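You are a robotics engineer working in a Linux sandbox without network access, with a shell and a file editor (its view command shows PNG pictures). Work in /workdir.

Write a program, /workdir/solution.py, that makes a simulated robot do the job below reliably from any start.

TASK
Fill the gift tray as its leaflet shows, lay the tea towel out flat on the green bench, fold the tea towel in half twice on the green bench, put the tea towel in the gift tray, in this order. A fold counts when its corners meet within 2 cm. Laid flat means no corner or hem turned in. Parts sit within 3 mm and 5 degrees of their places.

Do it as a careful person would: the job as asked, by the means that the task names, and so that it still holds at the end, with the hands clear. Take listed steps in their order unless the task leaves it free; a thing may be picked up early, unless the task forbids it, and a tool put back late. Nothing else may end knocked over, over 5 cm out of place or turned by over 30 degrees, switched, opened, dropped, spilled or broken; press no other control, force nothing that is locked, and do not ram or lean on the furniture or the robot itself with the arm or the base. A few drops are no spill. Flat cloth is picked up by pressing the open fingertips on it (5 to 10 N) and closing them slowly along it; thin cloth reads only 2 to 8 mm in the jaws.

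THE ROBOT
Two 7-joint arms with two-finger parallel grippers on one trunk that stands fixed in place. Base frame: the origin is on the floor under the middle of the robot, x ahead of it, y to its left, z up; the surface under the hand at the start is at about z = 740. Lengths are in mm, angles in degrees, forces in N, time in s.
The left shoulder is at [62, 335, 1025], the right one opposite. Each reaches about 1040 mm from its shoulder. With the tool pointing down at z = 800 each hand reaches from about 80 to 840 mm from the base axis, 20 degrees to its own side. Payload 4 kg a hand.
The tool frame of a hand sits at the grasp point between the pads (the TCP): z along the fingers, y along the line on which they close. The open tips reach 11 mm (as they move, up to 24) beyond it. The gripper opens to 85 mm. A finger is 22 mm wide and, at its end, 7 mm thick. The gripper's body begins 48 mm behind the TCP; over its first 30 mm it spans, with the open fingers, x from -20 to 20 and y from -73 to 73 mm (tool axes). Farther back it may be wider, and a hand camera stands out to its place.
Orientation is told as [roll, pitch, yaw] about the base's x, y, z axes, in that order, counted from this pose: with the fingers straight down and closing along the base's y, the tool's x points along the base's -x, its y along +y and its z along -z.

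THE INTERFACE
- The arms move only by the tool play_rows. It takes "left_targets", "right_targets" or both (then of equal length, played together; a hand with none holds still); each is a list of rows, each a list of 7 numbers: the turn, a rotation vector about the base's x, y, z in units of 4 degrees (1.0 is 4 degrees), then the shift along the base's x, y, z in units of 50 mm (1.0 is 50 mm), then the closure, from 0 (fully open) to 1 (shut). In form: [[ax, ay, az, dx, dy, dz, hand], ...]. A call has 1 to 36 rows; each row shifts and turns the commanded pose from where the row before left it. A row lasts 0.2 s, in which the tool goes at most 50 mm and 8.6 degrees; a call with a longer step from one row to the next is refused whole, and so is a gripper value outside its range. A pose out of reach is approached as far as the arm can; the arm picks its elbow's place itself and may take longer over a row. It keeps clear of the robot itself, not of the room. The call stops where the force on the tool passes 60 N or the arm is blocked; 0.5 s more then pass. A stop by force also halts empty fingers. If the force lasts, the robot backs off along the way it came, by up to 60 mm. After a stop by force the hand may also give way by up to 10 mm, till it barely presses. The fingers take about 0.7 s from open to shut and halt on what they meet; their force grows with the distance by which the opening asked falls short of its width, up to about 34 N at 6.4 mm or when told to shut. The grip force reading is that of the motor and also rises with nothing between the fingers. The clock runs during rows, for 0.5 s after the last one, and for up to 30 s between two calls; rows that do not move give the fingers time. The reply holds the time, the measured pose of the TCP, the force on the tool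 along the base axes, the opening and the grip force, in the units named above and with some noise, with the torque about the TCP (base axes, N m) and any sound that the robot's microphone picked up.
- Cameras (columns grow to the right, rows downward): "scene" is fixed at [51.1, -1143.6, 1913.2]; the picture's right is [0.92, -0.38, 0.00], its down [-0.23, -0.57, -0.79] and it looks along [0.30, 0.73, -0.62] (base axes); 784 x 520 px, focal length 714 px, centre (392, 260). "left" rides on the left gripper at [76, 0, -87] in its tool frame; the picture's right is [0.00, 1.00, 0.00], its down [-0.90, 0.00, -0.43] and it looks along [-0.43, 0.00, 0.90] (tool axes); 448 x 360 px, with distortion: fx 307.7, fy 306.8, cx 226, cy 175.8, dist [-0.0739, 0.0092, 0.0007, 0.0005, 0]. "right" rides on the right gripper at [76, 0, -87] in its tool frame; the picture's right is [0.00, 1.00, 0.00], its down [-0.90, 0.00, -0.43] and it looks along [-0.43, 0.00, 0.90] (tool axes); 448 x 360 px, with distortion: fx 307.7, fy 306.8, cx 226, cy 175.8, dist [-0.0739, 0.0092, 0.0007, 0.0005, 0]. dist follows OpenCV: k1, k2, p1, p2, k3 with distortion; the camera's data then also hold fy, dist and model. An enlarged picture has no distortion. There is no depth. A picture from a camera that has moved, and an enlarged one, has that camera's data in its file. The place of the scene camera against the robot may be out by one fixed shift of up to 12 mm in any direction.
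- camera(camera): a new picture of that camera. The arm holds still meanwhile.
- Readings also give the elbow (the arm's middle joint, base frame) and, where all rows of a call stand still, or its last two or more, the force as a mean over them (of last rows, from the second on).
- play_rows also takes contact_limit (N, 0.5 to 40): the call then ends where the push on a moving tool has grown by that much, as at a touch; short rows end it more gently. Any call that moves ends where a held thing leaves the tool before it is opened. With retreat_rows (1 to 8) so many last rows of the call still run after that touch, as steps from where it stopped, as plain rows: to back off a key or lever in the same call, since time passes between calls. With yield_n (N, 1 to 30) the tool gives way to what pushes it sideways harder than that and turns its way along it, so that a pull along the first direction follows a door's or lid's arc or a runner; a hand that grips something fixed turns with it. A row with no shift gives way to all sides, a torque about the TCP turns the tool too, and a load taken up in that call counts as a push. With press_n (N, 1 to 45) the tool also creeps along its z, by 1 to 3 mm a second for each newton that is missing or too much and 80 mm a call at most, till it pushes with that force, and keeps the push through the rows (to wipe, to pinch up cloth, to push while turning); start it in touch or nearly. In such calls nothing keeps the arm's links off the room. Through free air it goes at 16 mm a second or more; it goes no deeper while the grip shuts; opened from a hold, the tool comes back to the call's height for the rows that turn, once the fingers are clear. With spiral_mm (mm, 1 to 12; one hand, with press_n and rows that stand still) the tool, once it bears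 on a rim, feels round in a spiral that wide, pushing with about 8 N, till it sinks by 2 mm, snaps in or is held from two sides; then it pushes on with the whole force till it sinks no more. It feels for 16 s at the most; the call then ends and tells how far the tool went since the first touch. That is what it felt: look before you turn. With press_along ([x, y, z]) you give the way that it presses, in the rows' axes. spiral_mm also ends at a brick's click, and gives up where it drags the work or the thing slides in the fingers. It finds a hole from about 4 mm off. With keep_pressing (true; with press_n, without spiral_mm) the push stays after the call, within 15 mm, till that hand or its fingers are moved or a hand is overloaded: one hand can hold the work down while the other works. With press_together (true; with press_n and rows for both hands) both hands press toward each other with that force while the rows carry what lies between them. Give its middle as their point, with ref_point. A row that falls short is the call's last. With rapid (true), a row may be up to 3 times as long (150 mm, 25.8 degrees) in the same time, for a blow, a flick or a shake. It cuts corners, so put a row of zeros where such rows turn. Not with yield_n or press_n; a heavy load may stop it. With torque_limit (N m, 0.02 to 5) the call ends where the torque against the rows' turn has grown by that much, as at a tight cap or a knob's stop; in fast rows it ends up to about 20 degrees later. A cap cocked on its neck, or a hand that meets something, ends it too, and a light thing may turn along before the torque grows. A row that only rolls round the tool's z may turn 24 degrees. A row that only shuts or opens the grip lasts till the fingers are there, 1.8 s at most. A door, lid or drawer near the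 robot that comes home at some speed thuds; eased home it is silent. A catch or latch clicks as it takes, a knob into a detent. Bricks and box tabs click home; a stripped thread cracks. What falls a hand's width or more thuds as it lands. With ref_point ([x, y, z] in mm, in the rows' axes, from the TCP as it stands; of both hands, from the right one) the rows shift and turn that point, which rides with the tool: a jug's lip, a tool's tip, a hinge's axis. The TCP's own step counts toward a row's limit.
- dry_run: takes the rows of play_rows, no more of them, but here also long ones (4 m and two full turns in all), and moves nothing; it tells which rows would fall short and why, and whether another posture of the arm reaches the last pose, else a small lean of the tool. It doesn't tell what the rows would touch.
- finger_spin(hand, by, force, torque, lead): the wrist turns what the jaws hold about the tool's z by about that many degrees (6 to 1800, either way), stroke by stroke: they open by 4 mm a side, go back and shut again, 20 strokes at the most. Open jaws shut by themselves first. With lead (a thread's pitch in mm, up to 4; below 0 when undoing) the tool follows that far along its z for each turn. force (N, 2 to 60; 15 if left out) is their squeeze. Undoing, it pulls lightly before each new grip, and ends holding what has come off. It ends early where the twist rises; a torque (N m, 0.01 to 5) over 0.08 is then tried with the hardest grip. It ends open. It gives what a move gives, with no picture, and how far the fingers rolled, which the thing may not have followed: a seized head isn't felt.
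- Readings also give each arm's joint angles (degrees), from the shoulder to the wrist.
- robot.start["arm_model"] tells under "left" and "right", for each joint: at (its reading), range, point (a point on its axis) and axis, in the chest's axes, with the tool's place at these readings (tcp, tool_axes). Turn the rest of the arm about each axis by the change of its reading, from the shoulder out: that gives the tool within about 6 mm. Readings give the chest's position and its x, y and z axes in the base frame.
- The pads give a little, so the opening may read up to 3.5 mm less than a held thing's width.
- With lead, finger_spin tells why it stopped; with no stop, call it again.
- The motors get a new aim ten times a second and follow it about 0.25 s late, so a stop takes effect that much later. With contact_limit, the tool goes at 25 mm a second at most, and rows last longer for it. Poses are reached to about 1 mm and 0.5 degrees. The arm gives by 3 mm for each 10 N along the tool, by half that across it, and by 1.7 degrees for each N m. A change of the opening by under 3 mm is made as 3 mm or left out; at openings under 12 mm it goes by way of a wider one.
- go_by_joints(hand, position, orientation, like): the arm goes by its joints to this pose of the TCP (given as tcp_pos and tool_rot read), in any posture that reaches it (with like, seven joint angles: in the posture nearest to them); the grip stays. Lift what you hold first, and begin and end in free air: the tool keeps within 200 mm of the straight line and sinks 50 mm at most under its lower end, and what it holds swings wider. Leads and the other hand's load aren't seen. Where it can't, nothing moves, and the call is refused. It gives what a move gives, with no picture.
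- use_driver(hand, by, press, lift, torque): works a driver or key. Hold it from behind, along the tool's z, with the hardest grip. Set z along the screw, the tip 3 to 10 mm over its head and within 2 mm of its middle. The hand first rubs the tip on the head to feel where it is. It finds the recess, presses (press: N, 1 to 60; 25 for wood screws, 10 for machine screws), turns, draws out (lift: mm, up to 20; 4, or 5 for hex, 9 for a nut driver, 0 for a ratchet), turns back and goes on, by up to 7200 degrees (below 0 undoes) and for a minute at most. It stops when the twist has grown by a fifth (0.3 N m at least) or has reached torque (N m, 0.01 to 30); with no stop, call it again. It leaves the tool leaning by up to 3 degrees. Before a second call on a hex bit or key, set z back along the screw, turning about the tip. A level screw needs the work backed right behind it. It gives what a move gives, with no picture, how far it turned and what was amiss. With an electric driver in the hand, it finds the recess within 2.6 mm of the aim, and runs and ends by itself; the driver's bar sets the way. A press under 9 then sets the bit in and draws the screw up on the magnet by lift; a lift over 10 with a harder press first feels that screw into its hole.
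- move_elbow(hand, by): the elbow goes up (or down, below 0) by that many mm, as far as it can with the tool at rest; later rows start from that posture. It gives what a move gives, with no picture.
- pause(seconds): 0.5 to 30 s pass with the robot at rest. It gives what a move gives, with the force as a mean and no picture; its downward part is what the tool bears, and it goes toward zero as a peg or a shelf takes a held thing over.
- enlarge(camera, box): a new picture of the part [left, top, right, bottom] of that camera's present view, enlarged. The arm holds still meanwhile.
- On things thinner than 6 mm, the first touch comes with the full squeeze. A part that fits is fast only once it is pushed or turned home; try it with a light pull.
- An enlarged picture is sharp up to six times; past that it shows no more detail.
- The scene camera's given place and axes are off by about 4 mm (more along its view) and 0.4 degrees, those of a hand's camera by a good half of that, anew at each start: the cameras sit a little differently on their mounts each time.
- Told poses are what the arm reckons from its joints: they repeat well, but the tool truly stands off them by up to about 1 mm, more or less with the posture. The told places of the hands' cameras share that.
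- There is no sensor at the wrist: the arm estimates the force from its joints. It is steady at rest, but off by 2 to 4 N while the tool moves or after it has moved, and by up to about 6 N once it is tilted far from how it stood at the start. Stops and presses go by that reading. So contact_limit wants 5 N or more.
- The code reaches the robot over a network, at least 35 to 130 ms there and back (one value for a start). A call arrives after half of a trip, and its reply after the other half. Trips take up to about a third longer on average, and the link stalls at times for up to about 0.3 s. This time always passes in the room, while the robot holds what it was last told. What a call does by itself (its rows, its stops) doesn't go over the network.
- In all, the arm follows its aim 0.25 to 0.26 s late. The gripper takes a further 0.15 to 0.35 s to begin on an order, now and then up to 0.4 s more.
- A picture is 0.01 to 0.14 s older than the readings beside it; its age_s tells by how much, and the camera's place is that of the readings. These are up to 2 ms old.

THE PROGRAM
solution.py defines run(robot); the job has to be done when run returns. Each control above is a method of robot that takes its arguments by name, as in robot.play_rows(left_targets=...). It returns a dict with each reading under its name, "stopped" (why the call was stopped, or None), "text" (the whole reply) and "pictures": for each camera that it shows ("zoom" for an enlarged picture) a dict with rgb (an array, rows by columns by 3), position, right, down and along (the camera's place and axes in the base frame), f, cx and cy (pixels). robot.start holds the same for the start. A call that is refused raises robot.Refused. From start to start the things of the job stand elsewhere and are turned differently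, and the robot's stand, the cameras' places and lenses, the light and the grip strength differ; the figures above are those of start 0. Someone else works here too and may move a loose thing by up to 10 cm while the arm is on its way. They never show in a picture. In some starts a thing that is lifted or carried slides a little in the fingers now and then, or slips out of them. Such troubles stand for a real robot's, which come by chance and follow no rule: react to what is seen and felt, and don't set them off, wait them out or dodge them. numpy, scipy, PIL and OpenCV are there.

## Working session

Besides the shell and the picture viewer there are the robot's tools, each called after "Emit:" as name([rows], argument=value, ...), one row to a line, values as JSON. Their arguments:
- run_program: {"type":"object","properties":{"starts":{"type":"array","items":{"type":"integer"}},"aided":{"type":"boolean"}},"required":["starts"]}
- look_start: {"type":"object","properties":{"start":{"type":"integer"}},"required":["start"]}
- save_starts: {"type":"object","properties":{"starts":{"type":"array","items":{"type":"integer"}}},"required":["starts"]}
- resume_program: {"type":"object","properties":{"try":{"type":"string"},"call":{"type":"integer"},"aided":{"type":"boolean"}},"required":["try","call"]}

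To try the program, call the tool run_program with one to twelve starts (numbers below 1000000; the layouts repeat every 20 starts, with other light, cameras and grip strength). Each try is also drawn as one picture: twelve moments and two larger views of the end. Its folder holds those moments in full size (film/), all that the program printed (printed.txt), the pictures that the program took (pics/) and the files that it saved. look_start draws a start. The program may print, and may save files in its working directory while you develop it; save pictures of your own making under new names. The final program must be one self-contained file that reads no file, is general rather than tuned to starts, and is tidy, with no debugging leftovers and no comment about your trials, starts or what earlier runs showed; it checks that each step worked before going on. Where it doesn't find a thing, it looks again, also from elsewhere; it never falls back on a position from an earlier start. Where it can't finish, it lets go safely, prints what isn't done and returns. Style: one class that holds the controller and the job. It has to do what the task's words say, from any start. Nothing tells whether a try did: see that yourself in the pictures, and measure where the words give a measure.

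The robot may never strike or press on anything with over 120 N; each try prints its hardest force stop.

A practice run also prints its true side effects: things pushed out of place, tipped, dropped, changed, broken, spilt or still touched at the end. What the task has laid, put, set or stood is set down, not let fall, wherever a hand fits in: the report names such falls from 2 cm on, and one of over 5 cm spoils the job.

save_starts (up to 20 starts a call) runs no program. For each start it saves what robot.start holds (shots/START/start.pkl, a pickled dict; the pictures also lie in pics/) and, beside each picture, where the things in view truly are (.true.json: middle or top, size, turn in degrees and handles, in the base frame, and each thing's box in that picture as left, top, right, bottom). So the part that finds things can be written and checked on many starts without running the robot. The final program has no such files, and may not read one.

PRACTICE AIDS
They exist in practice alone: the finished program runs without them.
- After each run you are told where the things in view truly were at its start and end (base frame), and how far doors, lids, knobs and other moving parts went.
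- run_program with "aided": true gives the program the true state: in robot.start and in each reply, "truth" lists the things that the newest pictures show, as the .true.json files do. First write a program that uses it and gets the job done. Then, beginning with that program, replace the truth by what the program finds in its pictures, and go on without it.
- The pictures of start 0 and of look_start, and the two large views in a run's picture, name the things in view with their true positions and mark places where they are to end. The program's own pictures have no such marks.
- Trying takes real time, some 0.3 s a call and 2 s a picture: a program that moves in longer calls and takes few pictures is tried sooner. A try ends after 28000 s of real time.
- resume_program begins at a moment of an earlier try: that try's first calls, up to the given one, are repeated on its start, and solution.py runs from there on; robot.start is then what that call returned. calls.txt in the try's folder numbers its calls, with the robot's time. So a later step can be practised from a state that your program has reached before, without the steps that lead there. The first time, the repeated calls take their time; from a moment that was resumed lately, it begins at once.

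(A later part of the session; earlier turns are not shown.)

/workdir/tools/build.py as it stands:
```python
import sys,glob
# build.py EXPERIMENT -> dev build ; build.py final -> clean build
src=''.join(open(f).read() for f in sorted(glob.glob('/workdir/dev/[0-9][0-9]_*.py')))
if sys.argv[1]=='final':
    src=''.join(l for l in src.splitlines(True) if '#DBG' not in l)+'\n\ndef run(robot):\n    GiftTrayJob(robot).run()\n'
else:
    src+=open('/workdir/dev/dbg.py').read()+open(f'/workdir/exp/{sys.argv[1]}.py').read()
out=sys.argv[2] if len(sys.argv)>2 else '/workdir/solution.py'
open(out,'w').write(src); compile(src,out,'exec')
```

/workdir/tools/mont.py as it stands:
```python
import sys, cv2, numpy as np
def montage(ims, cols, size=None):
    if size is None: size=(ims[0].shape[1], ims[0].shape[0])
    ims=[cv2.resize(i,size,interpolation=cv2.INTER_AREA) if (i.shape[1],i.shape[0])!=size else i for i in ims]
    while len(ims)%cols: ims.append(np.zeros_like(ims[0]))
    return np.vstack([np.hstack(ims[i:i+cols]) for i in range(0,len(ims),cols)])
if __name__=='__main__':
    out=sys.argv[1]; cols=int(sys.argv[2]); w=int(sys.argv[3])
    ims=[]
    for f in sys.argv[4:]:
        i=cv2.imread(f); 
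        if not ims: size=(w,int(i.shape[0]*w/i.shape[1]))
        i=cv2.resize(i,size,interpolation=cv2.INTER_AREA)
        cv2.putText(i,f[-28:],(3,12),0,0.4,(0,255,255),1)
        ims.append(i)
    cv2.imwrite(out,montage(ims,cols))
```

```bash
cd /workdir && cat dev/70_cloth.py
```

```text
    # ------------------------------------------------------------------ handling cloth

    def corner_grip(self, corner, inward, depth=INSET, width=64.0, turn=0.0):
        """A grip across a corner, with a finger on the bench on either side of it."""
        return Grip(corner, -inward, depth * inward, self.leftward(inward), width, 0.0, True, turn)

    def tip_grip(self, shape, tip):
        """A grip across a tip of the outline."""
        return self.corner_grip(tip, self.unit(self.grid[shape.mask & (np.linalg.norm(self.grid - tip, axis=-1) < 45.0)].mean(axis=0) - tip))

    def hem_grips(self, first, second, inward):
        """Grips at the left and the right end of a hem, each with one finger on the bench and one on the cloth."""
        along = self.unit(first - second)
        return {hand: Grip(end, self.unit(side * along - inward), 10.0 * inward - side * INSET * along, inward, 40.0, 10.0, True)
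                for (hand, side), end in zip(SIDE.items(), (first, second))}

    def ridge_grip(self, point, inward, turn):
        """A grip on top of the cloth near its edge, which raises a ridge that runs inward."""
        return Grip(point, -inward, 16.0 * inward, self.leftward(inward), 66.0, 0.0, False, turn)

    def grip_attitude(self, hand, grip):
        """The attitude for a grip that leaves room around the hand, with the camera outward if it may be; None if there is none."""
        tip = self.at(grip.mark + grip.offset, BENCH + 6.0)
        columns, options = self.obstacles(tip, towel=False), [(-np.inf, None)]
        for side, tilt in itertools.product((1.0, -1.0), (0.0, 12.0, -12.0, 24.0, -24.0)):
            yaw = self.heading(grip.across) - 90.0 * side
            position, attitude = self.pose(tip, (yaw, tilt, 2.5 * side if grip.creep else 0.0), grip.width)
            room = self.clearance(columns, position, attitude, grip.width)
            free = abs(self.free_yaw(hand, position, yaw) + grip.turn) < 160.0
            if free and self.reaches(hand, position, attitude) and room > 1.0 and tip[0] > self.front + 10.0:
                options.append((min(room, 8.0) - 0.3 * abs(tilt) - 3.0 * self.direction(yaw) @ grip.outward, attitude))
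        return max(options, key=lambda option: option[0])[1]

    def pinch(self, grips, shape):
        """Looks at each place from close by, presses the open fingertips down there and shuts them slowly."""
        attitudes = {hand: self.grip_attitude(hand, grip) for hand, grip in grips.items()}
        if any(attitude is None for attitude in attitudes.values()):
            raise Failed("the towel lies out of reach")

        def poses(height):
            return {hand: self.pose(self.at(grip.mark + grip.offset, height), attitudes[hand], grip.width) for hand, grip in grips.items()}

        self.move({hand: (self.at(pose[0], max(self.position(hand)[2] - 150.0, 900.0)), pose[1]) for hand, pose in poses(850.0).items()})
        self.move(poses(850.0), still=2)
        grips = {hand: grip._replace(mark=self.find_mark(hand, grip, shape)) for hand, grip in grips.items()}
        self.closure.update({hand: 1.0 - grip.width / FULL_OPENING for hand, grip in grips.items()})
        self.move(poses(BENCH + 35.0), step=25.0, still=1)
        self.move(poses(BENCH + 5.0), step=12.0)
        for _ in range(4):
            if self.gather(grips):
                break
        self.debug_held('pinched', grips)  #DBG
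        self.check_hold(grips)

    def gather(self, grips):
        """Shuts the fingers while they press on the bench. False if a fold that gave way cut this short."""
        self.play({hand: [] for hand in grips}, still=4, press_n=8, press_along=[0.0, 0.0, -1.0])
        rows = {}
        for hand, grip in grips.items():
            start = min(self.opening(hand), grip.width)
            widths = np.r_[np.linspace(start, min(start, 8.0), 8)[1:], np.zeros(3)]
            creeps = -np.diff(widths, prepend=start) * grip.creep / grip.width
            rows[hand] = [[0.0, 0.0, 0.0, *(creep * grip.across / 50.0), 0.0, 1.0 - width / FULL_OPENING] for creep, width in zip(creeps, widths)]
            self.closure[hand] = 1.0
        if self.play_rows(rows, press_n=8, press_along=[0.0, 0.0, -1.0])["stopped"]:
            return False
        for _ in range(3):
            loose = [hand for hand in grips if self.state[hand + "_gripper_force"] < 9.0 and self.opening(hand) > 3.5]
            if loose:
                before = [(self.opening(h), self.state[h + "_gripper_force"]) for h in loose]  #DBG
                self.play_rows({hand: [[0.0] * 6 + [1.0 - (self.opening(hand) + 4.0) / FULL_OPENING]] + [[0.0] * 6 + [1.0]] * 4 for hand in loose})
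                self.note('R again', before, [(self.opening(h), self.state[h + "_gripper_force"]) for h in loose])  #DBG
        return True

    def holds_cloth(self, hand):
        return self.closure[hand] == 1.0 and 0.9 < self.opening(hand) < 25.0

    def check_hold(self, hands):
        if not all(self.holds_cloth(hand) for hand in hands):
            raise Failed("the towel is not in the fingers")

    def carry(self, goals, **options):
        """Moves the fingertips of hands that hold cloth to (point, attitude) goals."""
        poses = {hand: self.pose(np.asarray(tip, float), self.attitude(hand) if attitude is None else attitude) for hand, (tip, attitude) in goals.items()}
        for _ in range(4):
            stopped = self.move(poses, **options)["stopped"]
            self.check_hold(goals)
            if not stopped:
                return
        raise Failed("the arm is held up")

    def bar(self):
        """The line between the fingertips of the two hands: its middle, the way that it faces and its length."""
        line = (self.tip("left") - self.tip("right"))[:2]
        return (self.tip("left") + self.tip("right"))[:2] / 2, self.heading(line) - 90.0, np.linalg.norm(line)

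    def sweep(self, middle, height, facing=None, span=None, lean=(0.0, 0.0), step=20.0, **options):
        """Moves the two hands as if they held the ends of a bar."""
        for _ in range(4):
            here, faces, length = self.bar()
            turn = 0.0 if facing is None else self.wrap(facing - faces)
            starts = {hand: np.array([*here, self.tip(hand)[2], 0.0, length, *self.upright(hand)[1]]) for hand in HANDS}
            goal = np.array([*middle, height, turn, span or length, *lean])
            change = np.max([np.abs(goal - start) for start in starts.values()], axis=0)
            count = int(np.ceil(max((np.linalg.norm(change[:3]) + change[4] / 2) / step, (change[3] + np.linalg.norm(change[5:])) / 5.0, 1.0)))
            paths = {hand: [self.pose(row[:3] + self.at(side * row[4] / 2 * self.direction(faces + row[3] + 90.0), 0.0),
                                      self.leaning(self.upright(hand)[0] + row[3], row[5:]))
                            for row in np.linspace(starts[hand], goal, count + 1)[1:]] for hand, side in SIDE.items()}
            stopped = self.play(paths, **options)["stopped"]
            self.check_hold(HANDS)
            if not stopped or "contact_limit" in options:
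                return
        raise Failed("the arms are held up")

    def draw_away(self, drop, near, lean):
        """Lets hanging cloth down in front of the bench and draws it up over the edge, till its hem lies at x = near."""
        y, end = self.spot[1], near + drop
        self.sweep((self.front - 40.0, y), BENCH + drop + 30.0, 0.0, lean=(25.0, 0.0), step=25.0, still=2)
        self.sweep((self.front - 40.0, y), BENCH + drop - 40.0, 0.0, lean=(25.0, 0.0))
        self.debug_held('edge', HANDS)  #DBG
        self.sweep((self.front + 0.4 * drop, y), BENCH + 0.45 * drop, lean=(20.0, 0.0))
        self.sweep((end - 35.0, y), BENCH + 28.0, lean=(lean, 0.0))
        self.sweep((end, y), BENCH + 7.0, lean=(lean, 0.0), step=12.0, still=1)
        self.debug_held('down', HANDS)  #DBG

    def draw_toward(self, drop):
        """Lays hanging cloth out toward the robot; it comes down on a shallow line, so that its hem trails."""
        y, end = self.spot[1], self.spot[0] - WIDTH / 2 + 22.0
        start = min(self.back - 25.0, end + drop + 60.0)
        self.sweep((start, y), BENCH + drop + 20.0, 0.0, step=25.0, still=3)
        self.sweep((start - 0.4 * drop, y), BENCH + 0.83 * drop + 10.0, step=30.0)
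        self.sweep((end + 35.0, y), BENCH + 28.0, step=24.0)
        self.sweep((end, y), BENCH + 7.0, step=12.0, still=1)
        self.debug_held('down', HANDS)  #DBG

    def let_go(self, hands, way, width, steps):
        """Opens and draws the fingers off; a step is (how far onward, how far up, the share of the lean that is left)."""
        self.closure.update(dict.fromkeys(hands, 1.0 - width / FULL_OPENING))
        self.play({hand: [self.pose(self.tip(hand) + self.at(on * way, up), self.leaning(self.upright(hand)[0], share * self.upright(hand)[1]))
                          for on, up, share in steps] for hand in hands})

    def stroke_off(self, hands, way):
        """Lets go of a ridge and strokes it over, so that it falls onward."""
        self.let_go(hands, way, 14.0, [(0, 1, 1.0), (0, 2, 1.0), (0, 3, 1.0), (0, 4, 1.0)])
        self.let_go(hands, way, 20.0, [(6, 3, 0.95), (14, 7, 0.85), (24, 13, 0.75), (35, 23, 0.65), (45, 40, 0.5), (45, 65, 0.35)])

    def lift_off(self, way):
        """Lets go of a hem where it lies."""
        self.let_go(HANDS, way, 38.0, [(0, 0, 1.0), (0, 1, 1.0), (0, 2, 1.0), (0, 3, 1.0), (4, 10, 1.0), (12, 25, 1.0), (20, 45, 1.0), (20, 70, 1.0)])

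    def brush_off(self, way):
        """Lets go of a hem that was turned over, and brushes its edge onward with the hind fingers."""
        self.let_go(HANDS, way, 40.0, [(0, -1, 1.0), (0, -1, 1.0), (0, -1, 1.0), (0, -1, 1.0)])
        self.let_go(HANDS, way, 34.0, [(8, -3, 1.0), (18, -3, 1.0), (28, -3, 1.0), (39, -3, 1.0), (39, 12, 1.0), (30, 50, 1.0)])

    def iron(self, hand, point):
        """Presses a curled corner flat with the shut fingertips."""
        self.closure[hand] = 1.0
        for height, step in ((60.0, 45.0), (16.0, 15.0)):
            self.move({hand: self.pose(self.at(point, BENCH + height), (self.upright(hand)[0], 0.0, 0.0))}, step=step, still=1)
        self.play({hand: []}, still=5, press_n=10)
        self.shift(hand, 60.0 * UP, step=20.0)

    def free_hands(self):
        """Sets cloth that is still held down on the free part of the bench, opens and lifts the hands."""
        hands = [hand for hand in HANDS if self.holds_cloth(hand)]
        if hands:
            middle = np.mean([self.tip(hand) for hand in hands], axis=0)
            if middle[2] > BENCH + 45.0:
                over = np.clip(middle[:2], self.spot - (30.0, 100.0), self.spot + (60.0, 100.0)) - middle[:2]
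                self.move({hand: (self.position(hand) + self.at(over, 0.0), None) for hand in hands}, step=30.0)
                self.move({hand: (self.position(hand) - (middle[2] - BENCH - 30.0) * UP, None) for hand in hands}, step=30.0)
            self.set_opening(hands, 40.0, rows=3)
        self.rise(900.0)

    def park(self, hand):
        """Takes a hand out of the other's way."""
        self.go(hand, (420.0, 290.0, 1100.0) if hand == "left" else (380.0, -620.0, 1100.0), (-90.0 * SIDE[hand], 0.0, 0.0))

    # ------------------------------------------------------------------ the towel's steps

    def pack_towel(self):
        """Looks at the towel and does the step that its shape calls for, till it lies folded in the tray."""
        self.plan_bench()
        folds, refolds = -1, 0
        for _ in range(45):
            try:
                shape = self.view_towel()
                reached = next((count for count in (folds + 1, folds) if 0 <= count <= 2 and self.is_folded(shape, count)), -1)
                refolds = refolds + 1 if reached == folds else 0
                folds = reached if refolds < 4 else -1
                self.done[1:] = JOBS[1:1 + (folds > -1) + (folds > 1)]
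                self.note('R STATE', self.n, round(self.state['t']), 'folds', folds, self.steps[-3:])  #DBG
                if (self.fold_first, self.fold_second, self.put_in_tray, self.spread_out)[folds](shape):
                    return
            except (Failed, self.robot.Refused) as trouble:
                print("trying again:", trouble)
                self.note('R TROUBLE', self.n, trouble)  #DBG
                self.steps.append("trouble")
                self.free_hands()
        raise Failed("the towel could not be managed")

    def spread_out(self, shape):
        """One step toward a flat towel: lays it out by a long hem if one shows, else by two opposite corners."""
        recent = [step for step in self.steps if step != "trouble"]
        hems = self.find_hems(shape) if recent[-8:] != ["hem"] * 8 else []
        hems = [hem for hem in hems if all(self.grip_attitude(hand, grip) is not None for hand, grip in self.hem_grips(*hem).items())]
        if hems:
            way = (len(recent) + self.style) % 3 if recent[-1:] == ["hem"] else 0
            self.note('R way', way, 'near' if hems[0][2][0] > 0 else 'far')  #DBG
            self.steps.append("hem")
            self.pinch(self.hem_grips(*hems[0]), shape)
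            self.stretch(LENGTH - 2 * INSET, WIDTH - 24.0)
            if way == 2:
                self.draw_toward(WIDTH - 24.0)
                self.lift_off(-AHEAD)
            elif way == 1:
                self.draw_away(WIDTH - 24.0, self.spot[0] - WIDTH / 2, 25.0)
                self.stroke_off(HANDS, AHEAD)
            else:
                self.draw_away(WIDTH - 24.0, self.spot[0] - WIDTH / 2, 0.0)
                self.brush_off(AHEAD)
        else:
            self.steps.append("diagonal")
            self.take_diagonal(shape)
            self.stretch(np.hypot(LENGTH, WIDTH) - 2 * INSET - 15.0, WIDTH - 65.0)
            self.draw_away(WIDTH - 65.0, self.spot[0] - WIDTH / 2 + 10.0, 0.0)
            self.lift_off(AHEAD)

    def take_diagonal(self, shape):
        """Passes the towel from hand to hand by its trailing end till the two hold opposite corners."""
        middle = self.grid[shape.mask].mean(axis=0)
        tips = sorted(self.tips_of(shape), key=lambda tip: -np.linalg.norm(tip - middle))
        grips = [(hand, self.tip_grip(shape, tip)) for tip in tips for hand in HANDS[::-1]]
        usable = [(hand, grip) for hand, grip in grips if self.grip_attitude(hand, grip) is not None]
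        if not usable:
            raise Failed("the towel lies out of reach")
        hand, grip = usable[self.steps[-6:].count("trouble") % len(usable)]
        self.park(self.other(hand))
        self.pinch({hand: grip}, shape)
        self.carry({hand: (self.at(self.tip(hand), 900.0), None)}, step=35.0)
        for _ in range(4):
            grip, shape = self.trail(hand)
            holder, hand = hand, self.other(hand)
            length = np.linalg.norm(grip.mark - self.tip(holder)[:2])
            self.pinch({hand: grip}, shape)
            self.note('R tail at', round(length))  #DBG
            self.carry({hand: (self.tip(hand) + (0.0, 25.0 * SIDE[holder], 130.0), None)}, step=30.0)
            if length > DIAGONAL_TRAIL:
                return
            self.carry({each: ((450.0, self.spot[1] + 125.0 * SIDE[each], height), (-90.0 * SIDE[each], 0.0, 0.0))
                        for each, height in ((holder, 960.0), (hand, 1040.0))}, step=35.0)
            self.set_opening([holder], 60.0, rows=2)
            self.go(holder, self.position(holder) + (0.0, 60.0 * SIDE[holder], 60.0))
            self.park(holder)
        raise Failed("no two opposite corners were found")

    def trail(self, hand):
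        """Lets the towel hang from one hand and drags its lowest corner along the bench. Gives the grip for that corner."""
        side, other = SIDE[hand], self.other(hand)
        start, end = (self.zone[0] + 85.0, self.zone[1] - 25.0) if hand == "left" else (self.zone[1] - 85.0, self.zone[0] + 15.0)
        start, end = np.array([self.spot[0] - 20.0, start]), np.array([self.spot[0] - 10.0, end])
        reach, yaw = SHOULDER[hand][:2] - start, -90.0 * side
        lean = np.clip(0.15 * (np.linalg.norm(reach) - 480.0), 12.0, 50.0)
        self.carry({hand: (self.at(self.spot, 1200.0), self.leaning(yaw, 25.0 * self.unit(reach)))}, step=40.0)
        self.carry({hand: (self.at(start, 1255.0), self.leaning(yaw, lean * self.unit(reach)))}, step=30.0, still=3)
        self.debug_held('hanging', [hand])  #DBG
        self.carry({hand: (self.at(end, 1000.0), (yaw, 0.0, 0.0))}, step=26.0)
        self.closure[other] = 0.0
        self.go(other, (450.0, end[1] - 400.0 * side, 1080.0), (-yaw, 8.0, 0.0), still=2)
        shape = self.shape_of([self.picture(other)])
        lying = shape.points[(end[1] - shape.points[:, 1]) * side > 60.0] if shape else []
        if not len(lying):
            raise Failed("the towel's end does not lie on the bench")
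        return self.tip_grip(shape, self.extreme(lying, lying[np.argmax(np.linalg.norm(lying - end, axis=1))] - end)), shape

    def stretch(self, span, drop):
        """Lifts the towel by the two points in the hands and pulls them apart."""
        middle, _, length = self.bar()
        self.sweep(middle, 900.0, span=min(length, span) - 15.0, step=30.0)
        self.sweep((420.0, self.spot[1]), BENCH + drop + 60.0, 0.0, step=30.0)
        self.sweep((420.0, self.spot[1]), BENCH + drop + 60.0, 0.0, span, step=5.0, contact_limit=6)
        self.debug_held(f'stretched {self.bar()[2]:.0f}', HANDS)  #DBG

    def fold(self, shape, size):
        """Raises the line between the left and the right half to a ridge, lets both hang and lays them down together.

        The ridge ends on the far side, and what was the far side ends on the left.
        """
        self.steps.append("fold")
        (a, b, c, d), turn = self.squared(shape), 110.0 - self.heading(shape.ahead)
        self.pinch({"left": self.ridge_grip((b + c) / 2, -shape.ahead, turn), "right": self.ridge_grip((a + d) / 2, shape.ahead, turn)}, shape)
        middle, _, span = self.bar()
        drop = size / 2 - 22.0
        self.sweep(middle, BENCH + drop + 40.0, span=span, step=18.0)
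        self.sweep((380.0, self.spot[1]), BENCH + drop + 40.0, 0.0, span, step=22.0)
        self.debug_held('hang', HANDS)  #DBG
        self.draw_away(drop, self.spot[0] - WIDTH / 2 + 40.0, 28.0)
        self.stroke_off(HANDS, AHEAD)

    def fold_first(self, shape):
        self.fold(shape, LENGTH)

    def fold_second(self, shape):
        self.fold(shape, WIDTH)

    def put_in_tray(self, shape):
        """Takes the packet across the corner in which all four lie, and lays it down in the free room like a card."""
        self.steps.append("tray")
        corner, inward = shape.corners[3], self.unit(shape.left + shape.ahead)
        if self.style % 2:
            corner, inward = shape.corners[1], -inward
        along = self.direction(self.tray[2] + 90.0)
        along *= np.sign(along[0])
        across = self.leftward(along)
        turn = self.wrap(self.heading(across - along) - self.heading(inward))
        self.park("right")
        self.pinch({"left": self.corner_grip(corner, inward, 29.0, FULL_OPENING, turn - 70.0)}, shape)
        length, yaw = np.hypot(LENGTH, WIDTH) / 2 - 29.0, self.upright("left")[0] + turn
        end = self.tray_point(COMPARTMENT[0]) + (LENGTH / 4 - 18.0) * along - (WIDTH / 4 - 24.0) * across
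        way, held = self.unit(LENGTH * along - WIDTH * across), self.tip("left")[:2]

        def on_arc(foot, outward, angle, floor):
            return self.at(foot + (length - 10.0) * np.cos(np.radians(angle)) * outward, floor + (length - 10.0) * np.sin(np.radians(angle)))

        foot = held + length * inward
        for angle in (30.0, 65.0):
            self.carry({"left": (on_arc(foot, -inward, angle, BENCH), None)}, step=22.0)
        self.carry({"left": (self.at(held + 0.7 * length * inward, BENCH + length + 105.0), None)}, step=25.0)
        self.debug_held('packet', ['left'])  #DBG
        foot, lean = end - length * way, 8.0 * along - 22.0 * across
        self.carry({"left": (self.at(foot + 100.0 * way, BENCH + length + 105.0), self.leaning(yaw, lean))}, step=25.0)
        self.raise_elbow()
        self.carry({"left": (self.at(foot + 25.0 * way, BENCH + length + 45.0), None)}, step=20.0, still=3)
        for angle, share in ((84.0, 1.0), (60.0, 1.0), (35.0, 0.6), (15.0, 0.2)):
            self.carry({"left": (on_arc(foot, way, angle, BENCH + TRAY_FLOOR), self.leaning(yaw, share * lean))}, step=18.0)
            if angle > 80: self.debug_held('landing', ['left'])  #DBG
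        self.carry({"left": (self.at(end, BENCH + TRAY_FLOOR + 6.0), (yaw, 0.0, 0.0))}, step=12.0, still=1)
        self.debug_held('down', ['left'])  #DBG
        self.let_go(["left"], way, 32.0, [(0, 0, 1.0), (0, 1, 1.0), (0, 2, 1.0), (0, 3, 1.0), (0, 12, 1.0), (0, 35, 1.0), (0, 70, 1.0)])
        self.debug_held('free', ['left'])  #DBG
        self.iron("left", end + 10.0 * way)
        return self.lies_in_tray()

    def lies_in_tray(self):
        middle = self.tray_point(COMPARTMENT[0])
        self.closure["left"] = 0.0
        self.go("left", self.at(middle + (0.0, -10.0), 1000.0), (90.0, 0.0, 0.0), still=2)
        shape = self.shape_of([self.picture("left")], BENCH + 10.0)
        if shape is None:
            return False
        inside = (np.abs(self.in_tray_frame(self.grid[shape.mask]) - COMPARTMENT[0]) < np.array(COMPARTMENT[1]) / 2 + 12.0).all(axis=1)
        area = shape.mask.sum() * CELL ** 2 / (LENGTH * WIDTH / 4)
        self.note('R in tray', round(inside.mean(), 3), round(area, 2)); self.is_folded(shape, 2)  #DBG
        return inside.mean() > 0.9 and 0.75 < area < 1.2

    # ------------------------------------------------------------------ the job

    def run(self):
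        try:
            self.fill_tray()
            self.done.append(JOBS[0])
            self.pack_towel()
            self.done = list(JOBS)
        except (Failed, self.robot.Refused) as trouble:
            print("stopped:", trouble)
        try:
            self.free_hands()
            self.rise(1000.0)
        except self.robot.Refused as trouble:
            print("the hands could not be cleared:", trouble)
        undone = [job for job in JOBS if job not in self.done]
        print("not done: " + "; ".join(undone) if undone else "all done")
```

```bash
cd /workdir && cat dev/10_head.py dev/20_arms.py dev/60_towel.py
```

```text
"""Fill the gift tray, then spread the tea towel, fold it twice and lay it in the tray.

Lengths are in mm and angles in degrees, in the robot's base frame. A hand's attitude is
(yaw, tilt, lean): a turn about the vertical, about the line on which the fingers close and
across that line. All seeing is done with the cameras on the hands.
"""
import contextlib
import itertools
from collections import namedtuple

import cv2
import numpy as np
from scipy import ndimage, optimize
from scipy.spatial.transform import Rotation

JOBS = ("fill the gift tray", "lay the tea towel out flat", "fold the tea towel twice", "put the tea towel in the tray")

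BENCH = 740.0
HANDS = ("left", "right")
SIDE = {"left": 1.0, "right": -1.0}
SHOULDER = {"left": np.array([62.0, 335.0, 1025.0]), "right": np.array([62.0, -335.0, 1025.0])}
CAMERA = np.array([76.0, 0.0, -87.0])  # in the tool frame
CAMERA_PITCH = 25.5
WRIST = 309.0  # from the TCP back to the wrist's bend
FULL_OPENING = 85.0
TIP_FRONT = 8.7  # where the camera sees the fingertips' rounded front edge, along the tool's x
HOME = {  # position, attitude and joint angles
    "left": ((450.0, 240.0, 1110.0), (90.0, 0.0, 0.0), (22.0, 11.0, 12.0, 84.0, -2.0, 85.0, 77.0)),
    "right": ((470.0, -170.0, 1110.0), (-90.0, 0.0, 0.0), (24.0, 16.0, 0.0, 78.0, 0.0, 86.0, 66.0)),
}
DOWN = np.diag([-1.0, 1.0, -1.0])
UP = np.array([0.0, 0.0, 1.0])
AHEAD = np.array([1.0, 0.0])

# The map of the bench: cell [i, j] lies at MAP_ORIGIN + CELL * (i, j).
MAP_ORIGIN, MAP_SHAPE, CELL = np.array([140.0, -720.0]), (430, 690), 2.0

# A tint is (log red/green, log blue/green) less that of the bench.
WOOD = (0.38, -0.08)

# rings: (radius, depth under the top) of the edges seen from above; grip: how far the
# fingertips come down the side; spot: radius and depth of the patch that has the tint.
Part = namedtuple("Part", "radius height grip rings tint spot")
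PARTS = {
    "tin": Part(25.0, 42.0, 19.0, ((25.0, 0.0),), (0.26, 0.10), (22.0, 3.0)),
    "lid": Part(28.5, 12.0, 9.0, ((28.0, 0.3),), (0.50, -0.30), (26.0, 0.0)),
    "jar": Part(17.0, 58.0, 24.0, ((17.0, 0.3), (14.5, 0.3)), (0.85, 0.14), (9.0, 12.0)),
    "cork": Part(16.5, 22.0, 9.0, ((16.2, 0.3), (16.5, 11.0)), (0.45, -0.12), (14.0, 3.0)),
    "votive": Part(20.0, 40.0, 21.0, ((20.0, 0.0),), (0.46, -0.82), (18.0, 10.0)),
}

# The tray's first axis points from its middle to the insert with the wells.
TRAY_HALF, TRAY_HEIGHT, TRAY_FLOOR, INSERT_TOP, INSERT_EDGE = 140.0, 30.0, 4.0, 22.0, 60.0
WELLS = {"tin": ((97.0, 81.0), 26.3), "jar": ((97.0, -4.5), 17.7), "votive": ((97.0, -85.0), 21.2)}
CHAMFER = 1.6
COMPARTMENT = (-38.0, 0.0), (188.0, 264.0)  # the free room beside the insert: middle and size

# The leaflet's steps: a part, the well it goes to, and for a closure the part that it is pressed on.
STEPS = (("tin", "tin", None), ("lid", "tin", "tin"), ("jar", "jar", None), ("cork", "jar", "jar"), ("votive", "votive", None))
SEAT = {"tin": 8.0, "lid": 41.0, "jar": 8.0, "cork": 56.0, "votive": 8.0}  # each part's foot over the bench when it is home

LENGTH, WIDTH = 434.0, 290.0  # the towel
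DIAGONAL_TRAIL = 305.0  # a towel that is dragged by a corner trails at least this far behind the hand
# The towel's outline after 0, 1 and 2 folds: its least and its greatest size across and along x, and how blunt a corner may be.
OUTLINES = (((423.0, 280.0), (446.0, 301.0), 11.0), ((281.0, 204.0), (311.0, 226.0), 15.0), ((200.0, 118.0), (238.0, 162.0), 26.0))
INSET = 24.0  # how far from its corners a hem is held

# corners: near left, far left, far right, near right; left and ahead: the ways that its sides run.
Shape = namedtuple("Shape", "mask points stripes corners left ahead")
# A pinch at mark + offset, where mark is a point of the outline. The fingers stand this wide open along
# across, and the hand creeps that way as they shut. The hand must be free to make this turn afterwards.
Grip = namedtuple("Grip", "mark outward offset across width creep at_corner turn", defaults=(0.0,))


class Failed(Exception):
    """A step that could not be done."""


class GiftTrayJob:
    def __init__(self, robot):
        self.robot = robot
        self.state = robot.start
        self.closure = {hand: 0.0 for hand in HANDS}
        self.mount_error = {hand: np.zeros(3) for hand in HANDS}
        self.bench_tint = {}
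        self.grid = MAP_ORIGIN + CELL * np.stack(np.indices(MAP_SHAPE), -1)
        self.places = {}
        self.placed = []
        self.load = np.zeros((0, 3))
        self.clicked = False
        self.tray = None
        self.heights = None
        self.heap = None
        self.front = None
        self.back = None
        self.zone = None
        self.spot = None
        self.steps = []
        self.done = []

    # ------------------------------------------------------------------ moving

    def call(self, control, **arguments):
        reply = getattr(self.robot, control)(**arguments)
        if "left_tcp_pos" in reply:
            self.state = reply
            self.clicked |= any(word in str(reply.get("heard", "")) for word in ("snap", "click"))
        return reply

    def position(self, hand):
        return np.array(self.state[hand + "_tcp_pos"], float)

    def axes(self, hand):
        return Rotation.from_euler("xyz", self.state[hand + "_tool_rot"], degrees=True).as_matrix() @ DOWN

    def attitude(self, hand):
        return np.array(self.state[hand + "_tool_rot"][::-1], float)

    def opening(self, hand):
        return self.state[hand + "_opening"]

    @staticmethod
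    def axes_of(attitude):
        return Rotation.from_euler("xyz", np.asarray(attitude, float)[..., ::-1], degrees=True).as_matrix() @ DOWN

    @staticmethod
    def wrap(angle):
        return (angle + 180.0) % 360.0 - 180.0

    @staticmethod
    def heading(vector):
        return np.degrees(np.arctan2(vector[1], vector[0]))

    @staticmethod
    def direction(angle):
        return np.array([np.cos(np.radians(angle)), np.sin(np.radians(angle))])

    @staticmethod
    def unit(vector):
        return np.asarray(vector, float) / max(np.linalg.norm(vector), 1e-9)

    @staticmethod
    def leftward(vector):
        return np.array([-vector[1], vector[0]], float)

    @staticmethod
    def at(point, height):
        return np.array([point[0], point[1], height], float)

    @staticmethod
    def other(hand):
        return "right" if hand == "left" else "left"

    def tip(self, hand):
        """Where the shut fingertips are."""
        return self.position(hand) + self.tip_length(0.0) * self.axes(hand)[:, 2]

    def pose(self, tip, attitude, opening=0.0):
        """The pose that has the middle between the fingertips at this point."""
        return np.asarray(tip, float) - self.tip_length(opening) * self.axes_of(attitude)[:, 2], np.asarray(attitude, float)

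    def leaning(self, yaw, lean):
        """The attitude of a hand whose wrist leans from over the fingertips; lean is a level vector as long as the angle."""
        turn = Rotation.from_rotvec(self.at(self.leftward(lean), 0.0), degrees=True)
        return (turn * Rotation.from_euler("z", yaw, degrees=True)).as_euler("xyz", degrees=True)[::-1]

    def upright(self, hand):
        """A hand's attitude as the yaw and the lean that leaning takes."""
        axes = self.axes(hand)
        lean = -self.unit(axes[:2, 2]) * np.degrees(np.arccos(min(-axes[2, 2], 1.0)))
        return self.heading(-(self.axes_of(self.leaning(0.0, -lean)) @ DOWN @ axes)[:, 0]), lean

    def free_yaw(self, hand, position, yaw):
        """The yaw counted from the middle of the range that the last joint has at this place."""
        middle = self.heading(position[:2] - SHOULDER[hand][:2]) + (192.0 if hand == "left" else -192.0)
        return self.wrap(yaw - middle)

    def yaw_change(self, hand, position, yaw):
        """The turn that leads to this yaw at this place and keeps the last joint in its range."""
        here, now = self.position(hand), self.attitude(hand)[0]
        swing = self.wrap(self.heading(position[:2] - SHOULDER[hand][:2]) - self.heading(here[:2] - SHOULDER[hand][:2]))
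        joint = self.state[hand + "_joint angles"][6] * (-1.0 if hand == "left" else 1.0)
        turns = self.wrap(yaw - now) + np.array([0.0, -360.0, 360.0])
        return turns[np.argmin(np.maximum(np.abs(joint + turns - swing), 160.0) + 0.01 * np.abs(turns))]

    def reaches(self, hand, position, attitude):
        """Whether the arm has this pose well within its range."""
        wrist = position - WRIST * self.axes_of(attitude)[:, 2] - SHOULDER[hand]
        return 258.0 < np.linalg.norm(wrist) < 715.0 and abs(self.free_yaw(hand, position, attitude[0])) < 145.0

    def play(self, paths, still=0, **options):
        """Takes each hand through its list of (position, attitude) poses, one pose a row."""
        rows = {}
        for hand, path in paths.items():
            position, axes, rows[hand] = self.position(hand), self.axes(hand), []
            for target, attitude in path:
                turned = self.axes_of(attitude)
                turn = np.degrees(Rotation.from_matrix(turned @ axes.T).as_rotvec())
                rows[hand].append([*(turn / 4.0), *((target - position) / 50.0), self.closure[hand]])
                position, axes = target, turned
            rows[hand] += [[0.0] * 6 + [self.closure[hand]]] * still
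        return self.play_rows(rows, **options)

    def play_rows(self, rows, **options):
        count = len(next(iter(rows.values())))
        size = int(np.ceil(count / np.ceil(count / 36)))
        for first in range(0, count, size):
            targets = {hand + "_targets": np.array(part[first:first + size], float).tolist() for hand, part in rows.items()}
            reply = self.call("play_rows", **targets, **options)
            if reply["stopped"]:
                break
        return reply

    def move(self, goals, step=45.0, still=0, **options):
        """Moves the hands together on straight lines; a goal is (position, attitude), None keeps either."""
        spans, count = {}, 1
        for hand, (position, attitude) in goals.items():
            here, now = self.position(hand), self.attitude(hand)
            position = here if position is None else np.asarray(position, float)
            turn = np.zeros(3)
            if attitude is not None:
                turn = np.array([self.yaw_change(hand, position, attitude[0]), *(np.array(attitude[1:]) - now[1:])])
            spans[hand] = here, position - here, now, turn
            sweep = np.hypot(abs(turn[0]) + 0.5 * abs(turn[2]), np.abs(turn[1:]).sum())
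            count = max(count, int(np.ceil(max(np.linalg.norm(position - here) / step, sweep / 8.0))))
        parts = np.arange(1, count + 1) / count
        paths = {hand: [(here + part * shift, now + part * turn) for part in parts] for hand, (here, shift, now, turn) in spans.items()}
        return self.play(paths, still, **options)

    def go(self, hand, position=None, attitude=None, **options):
        return self.move({hand: (position, attitude)}, **options)

    def shift(self, hand, by, **options):
        return self.go(hand, self.position(hand) + by, **options)

    def settle(self, *hands):
        return self.play({hand: [] for hand in hands}, still=2)

    def set_opening(self, hands, width, rows=1):
        """Takes the fingers to this width, in as many rows."""
        target = float(np.clip(1.0 - width / FULL_OPENING, 0.0, 1.0))
        steps = {hand: np.linspace(1.0 - min(self.opening(hand) / FULL_OPENING, 1.0), target, rows + 1)[1:] for hand in hands}
        self.closure.update({hand: target for hand in hands})
        return self.play_rows({hand: [[0.0] * 6 + [value] for value in steps[hand]] for hand in hands})

    # ------------------------------------------------------------------ seeing the towel

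    def plan_bench(self):
        """Finds the free stretch of the bench and the place on it where the towel is folded."""
        x, y = self.grid[:, 0, 0], self.grid[0, :, 1]
        free = self.largest((self.heights[(x > self.front) & (x < 580)] == BENCH).all(axis=0) & (y > -470) & (y < 240))
        self.zone = y[free].min(), y[free].max()
        if self.zone[1] - self.zone[0] < LENGTH + 50.0:
            raise Failed("there is no room for the towel on the bench")
        middle = np.clip(-135.0, self.zone[0] + LENGTH / 2 + 50.0, self.zone[1] - LENGTH / 2 - 60.0)
        self.back = x[np.argmax((self.heights[:, np.abs(y - middle) < LENGTH / 2 + 10.0] > BENCH).any(axis=1) & (x > 580) | (x > 700))]
        self.spot = np.array([max(min(self.back - 200.0, 455.0), self.front + 25.0 + WIDTH / 2), middle])
        self.note('R zone', np.array(self.zone), self.spot, self.back)  #DBG

    def view_towel(self):
        """Looks down on the towel with both hands, and over the whole bench if it is not wholly in view."""
        self.rise(900.0)
        self.closure = dict.fromkeys(HANDS, 0.0)
        pictures = []
        for x, apart in ((450.0, 190.0), (370.0, 260.0)):
            self.move({hand: ((x, self.spot[1] + apart * side, 1120.0), (-90.0 * side, 8.0, 0.0)) for hand, side in SIDE.items()}, still=2)
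            pictures += [self.picture(hand) for hand in HANDS]
            shape = self.shape_of(pictures, whole=True)
            if shape is not None:
                return shape
        shape = self.shape_of(pictures + self.survey())
        if shape is None:
            raise Failed("the tea towel was not found")
        return shape

    def shape_of(self, pictures, height=BENCH + 3.0, whole=False):
        tints, seen = self.from_above(pictures, height)
        mask = ndimage.binary_fill_holes(self.towel_mask(tints, seen))
        self.debug_shape(pictures, tints, seen, mask)  #DBG
        if not mask.any() or whole and (ndimage.binary_dilation(mask) & ~seen).sum() > 10:
            return None
        mask = self.largest(ndimage.binary_erosion(mask, self.disc(CELL)) | self.is_red(tints) & mask)
        points = self.grid[mask & ~ndimage.binary_erosion(mask)]
        box = cv2.boxPoints(cv2.minAreaRect(points.astype(np.float32)))
        left = max((self.unit(side) for side in box - np.roll(box, 1, axis=0)), key=lambda way: way[1])
        ahead = -self.leftward(left)
        corners = np.array([self.extreme(points, way) for way in (left - ahead, left + ahead, ahead - left, -left - ahead)])
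        slopes = np.stack(np.gradient(cv2.GaussianBlur(tints[..., 0], (0, 0), 0.7)), -1)
        return Shape(mask, points, slopes * ndimage.binary_erosion(mask, self.disc(6))[..., None], corners, left, ahead)

    def extreme(self, points, way):
        """Where the points reach farthest in a direction."""
        way = self.unit(way)
        reach = points @ way
        point = points[reach > reach.max() - 2.0].mean(axis=0)
        return point + (reach.max() - point @ way) * way

    def squared(self, shape):
        """The corners in which straight lines along the outline's sides meet; a curled tip does not shift them."""
        corners = shape.corners.copy()
        for ends in ([0, 1], [1, 2], [2, 3], [3, 0]):
            first, second = shape.corners[ends]
            side = second - first
            normal = self.leftward(self.unit(side))
            along, off = (shape.points - first) @ side / (side @ side), (shape.points - first) @ normal
            keep = (np.abs(along - 0.5) < 0.4) & (np.abs(off) < 25.0)
            if keep.sum() > 10:
                corners[ends] += np.outer(np.polyval(np.polyfit(along[keep], off[keep], 1), [0.0, 1.0]), normal)
        return corners

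    def stripes_along(self, shape, region, way):
        """The share of the pattern in a region that runs in this direction."""
        slopes = shape.stripes[region]
        return ((slopes @ self.leftward(way)) ** 2).sum() / ((slopes ** 2).sum() + 1e-3)

    def corner_angle(self, shape, point, radius=24.0):
        return 360.0 * shape.mask[np.linalg.norm(self.grid - point, axis=-1) < radius].mean()

    def is_folded(self, shape, folds):
        """Whether the towel lies as a clean rectangle of the size that it has after so many folds.

        A turned hem makes the outline smaller, a layer that lies off the others makes it larger.
        """
        least, most, blunt = OUTLINES[folds]
        a, b, c, d = shape.corners
        if np.abs(np.linalg.norm([[a - d, b - a], [b - c, c - d]], axis=-1) - least).max() > 70.0:
            return False
        a, b, c, d = corners = self.squared(shape)
        sides = np.linalg.norm([[a - d, b - a], [b - c, c - d]], axis=-1)
        gaps = np.linalg.norm(corners - shape.corners, axis=1)
        filled = shape.mask.sum() * CELL ** 2 / cv2.contourArea(corners.astype(np.float32))
        way = shape.ahead if folds == 1 else shape.left
        stripes = [self.stripes_along(shape, np.linalg.norm(self.grid - corner, axis=-1) < 75.0, way) for corner in corners]
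        self.note('R folded?', folds, sides.ravel().round(), 'gaps', gaps.round(), round(filled, 3), np.array(stripes).round(2).tolist())  #DBG
        return bool((sides > least).all() and (sides < most).all() and gaps.max() < blunt and 0.96 < filled < 1.05 and min(stripes) > 0.8)

    def tips_of(self, shape):
        hull = cv2.convexHull(shape.points.astype(np.float32))
        return cv2.approxPolyDP(hull, 7.0, True)[:, 0].astype(float)

    def find_hems(self, shape):
        """The long hems that lie uppermost, the best first: each as its left and right end and the way into the cloth."""
        tips, middle, options = self.tips_of(shape), self.grid[shape.mask].mean(axis=0), []
        for first, second in itertools.permutations(tips, 2):
            length, along = np.linalg.norm(first - second), self.unit(first - second)
            if along[1] > 0.3 and LENGTH - 60 < length < LENGTH + 20:
                inward = self.leftward(along) * np.sign(self.leftward(along) @ (middle - first))
                depth, way = (self.grid - second) @ inward, (self.grid - second) @ along
                band = (depth > 10) & (depth < 70) & (way > 30) & (way < length - 30)
                covered, striped = shape.mask[band].mean(), self.stripes_along(shape, band, along)
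                blunt = sum(max(self.corner_angle(shape, end) - 100.0, 0.0) for end in (first, second))
                self.note('hem?', first, second, round(length), round(covered, 2), round(striped, 2), round(blunt), round(depth[shape.mask].max()))  #DBG
                if covered > 0.7 and striped > 0.7 and depth[shape.mask].max() > 0.65 * WIDTH:
                    merit = striped - abs(length - LENGTH) / 150 - blunt / 200 + 0.25 * inward[0]
                    options.append((merit, (first, second, inward)))
        return [hem for _, hem in sorted(options, key=lambda option: -option[0])]

    def find_mark(self, hand, grip, shape):
        """Looks closely at the place of a grip: a corner is found anew, elsewhere the towel must lie as it did."""
        picture = self.picture(hand)
        if grip.at_corner:
            grid = grip.mark + np.stack(np.mgrid[-90:91, -90:91], -1)
            tints, seen = self.from_above([picture], BENCH + 3.0, grid)
            mask = self.towel_mask(tints, seen, 1.0, 200.0) & (np.linalg.norm(grid - grip.mark, axis=-1) < 50.0)
            mask = ndimage.binary_erosion(mask) | self.is_red(tints) & mask
            corner = self.extreme(grid[mask], grip.outward) if mask.any() else None
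            self.debug_corner(picture, grip.mark, corner)  #DBG
            if corner is not None and np.linalg.norm(corner - grip.mark) < 35.0:
                return corner
        else:
            tints, seen = self.from_above([picture], BENCH + 3.0)
            mask = self.towel_mask(tints, seen)
            self.note('overlap', round((mask & shape.mask).sum() / ((mask | shape.mask) & seen).sum(), 3))  #DBG
            if (mask & shape.mask).sum() > 0.9 * ((mask | shape.mask) & seen).sum():
                return grip.mark
        raise Failed("the towel was moved")
```

```bash
cd /workdir && rm -rf tmp_v/*; python3 tools/build.py all; python3 tools/check.py | grep -v 'unused local'; cat tools/seq.py; cat tools/r.sh
```

```text
undefined attrs {'shots'}
unused methods set()
unused attrs {'refind'}
unused globals {'json'}
#!/usr/bin/env python3
"""seq.py RUN [starts...]: one compact line per towel step"""
import sys,re,glob
run=sys.argv[1]; ds=[f'runs/{run}_start{s}' for s in sys.argv[2:]] or sorted(glob.glob(f'runs/{run}_*'))
for d in ds:
    out=[]; cur=''; last=''; img=''
    for l in open(d+'/log.txt'):
        l=l.strip()
        if l.startswith('# saved') and 'shape' in l: img=l.split()[2][:3]
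        if not l.startswith('# R ') and 'real time' not in l: continue
        w=l[4:]
        if w.startswith('view'):
            m=re.search(r'open (\S+) top (\d+) d (.*)',w); last=f'{img} {m[1]} {m[3]}' if m else img
        elif w.startswith('STATE'):
            out.append(cur); p=w.split(); cur=f'  [{last}] f{p[4]}:'
        elif w.startswith('pinched'): cur+=' P'+re.search(r'\[[^\]]*\]',w)[0].replace(' ','')
        elif w.startswith('tail'): cur+=' t'+w.split()[-1]
        elif w.startswith('stretched'): cur+=' S'+w.split()[1]
        elif w.startswith('way'): cur+=' '+w
        elif w.startswith('again'): cur+=' (again)'
        elif w.startswith('TROUBLE'): cur+=' !'+' '.join(w.split()[-3:])
        elif w.startswith('style'): cur+=w
        elif 'real time' in l: cur+=' '+l[2:]
    out.append(cur+f' END [{last}]'); print(d[5:],'\n'.join(out))
#!/bin/bash
# r.sh RUN START [pattern] [cols] [width] : result lines and a montage of one try
cd /workdir; d=runs/$1_start$2; echo "== $d"
grep -e '^# R ' -e 'left the' -e REFUSED -e 'real time' $d/log.txt | sed -e 's/np.float64//g' -e 's/^\(\[[0-9]* t[0-9]*\]\).*stopped in/\1 STOP/' -e 's/; the commanded.*//' -e 's/^# R //' | cut -c1-190 | uniq
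[ -n "$3" ] && python3 tools/mont.py view/$2.png ${4:-5} ${5:-320} $(ls $d/*.jpg | grep -E "$3")
```

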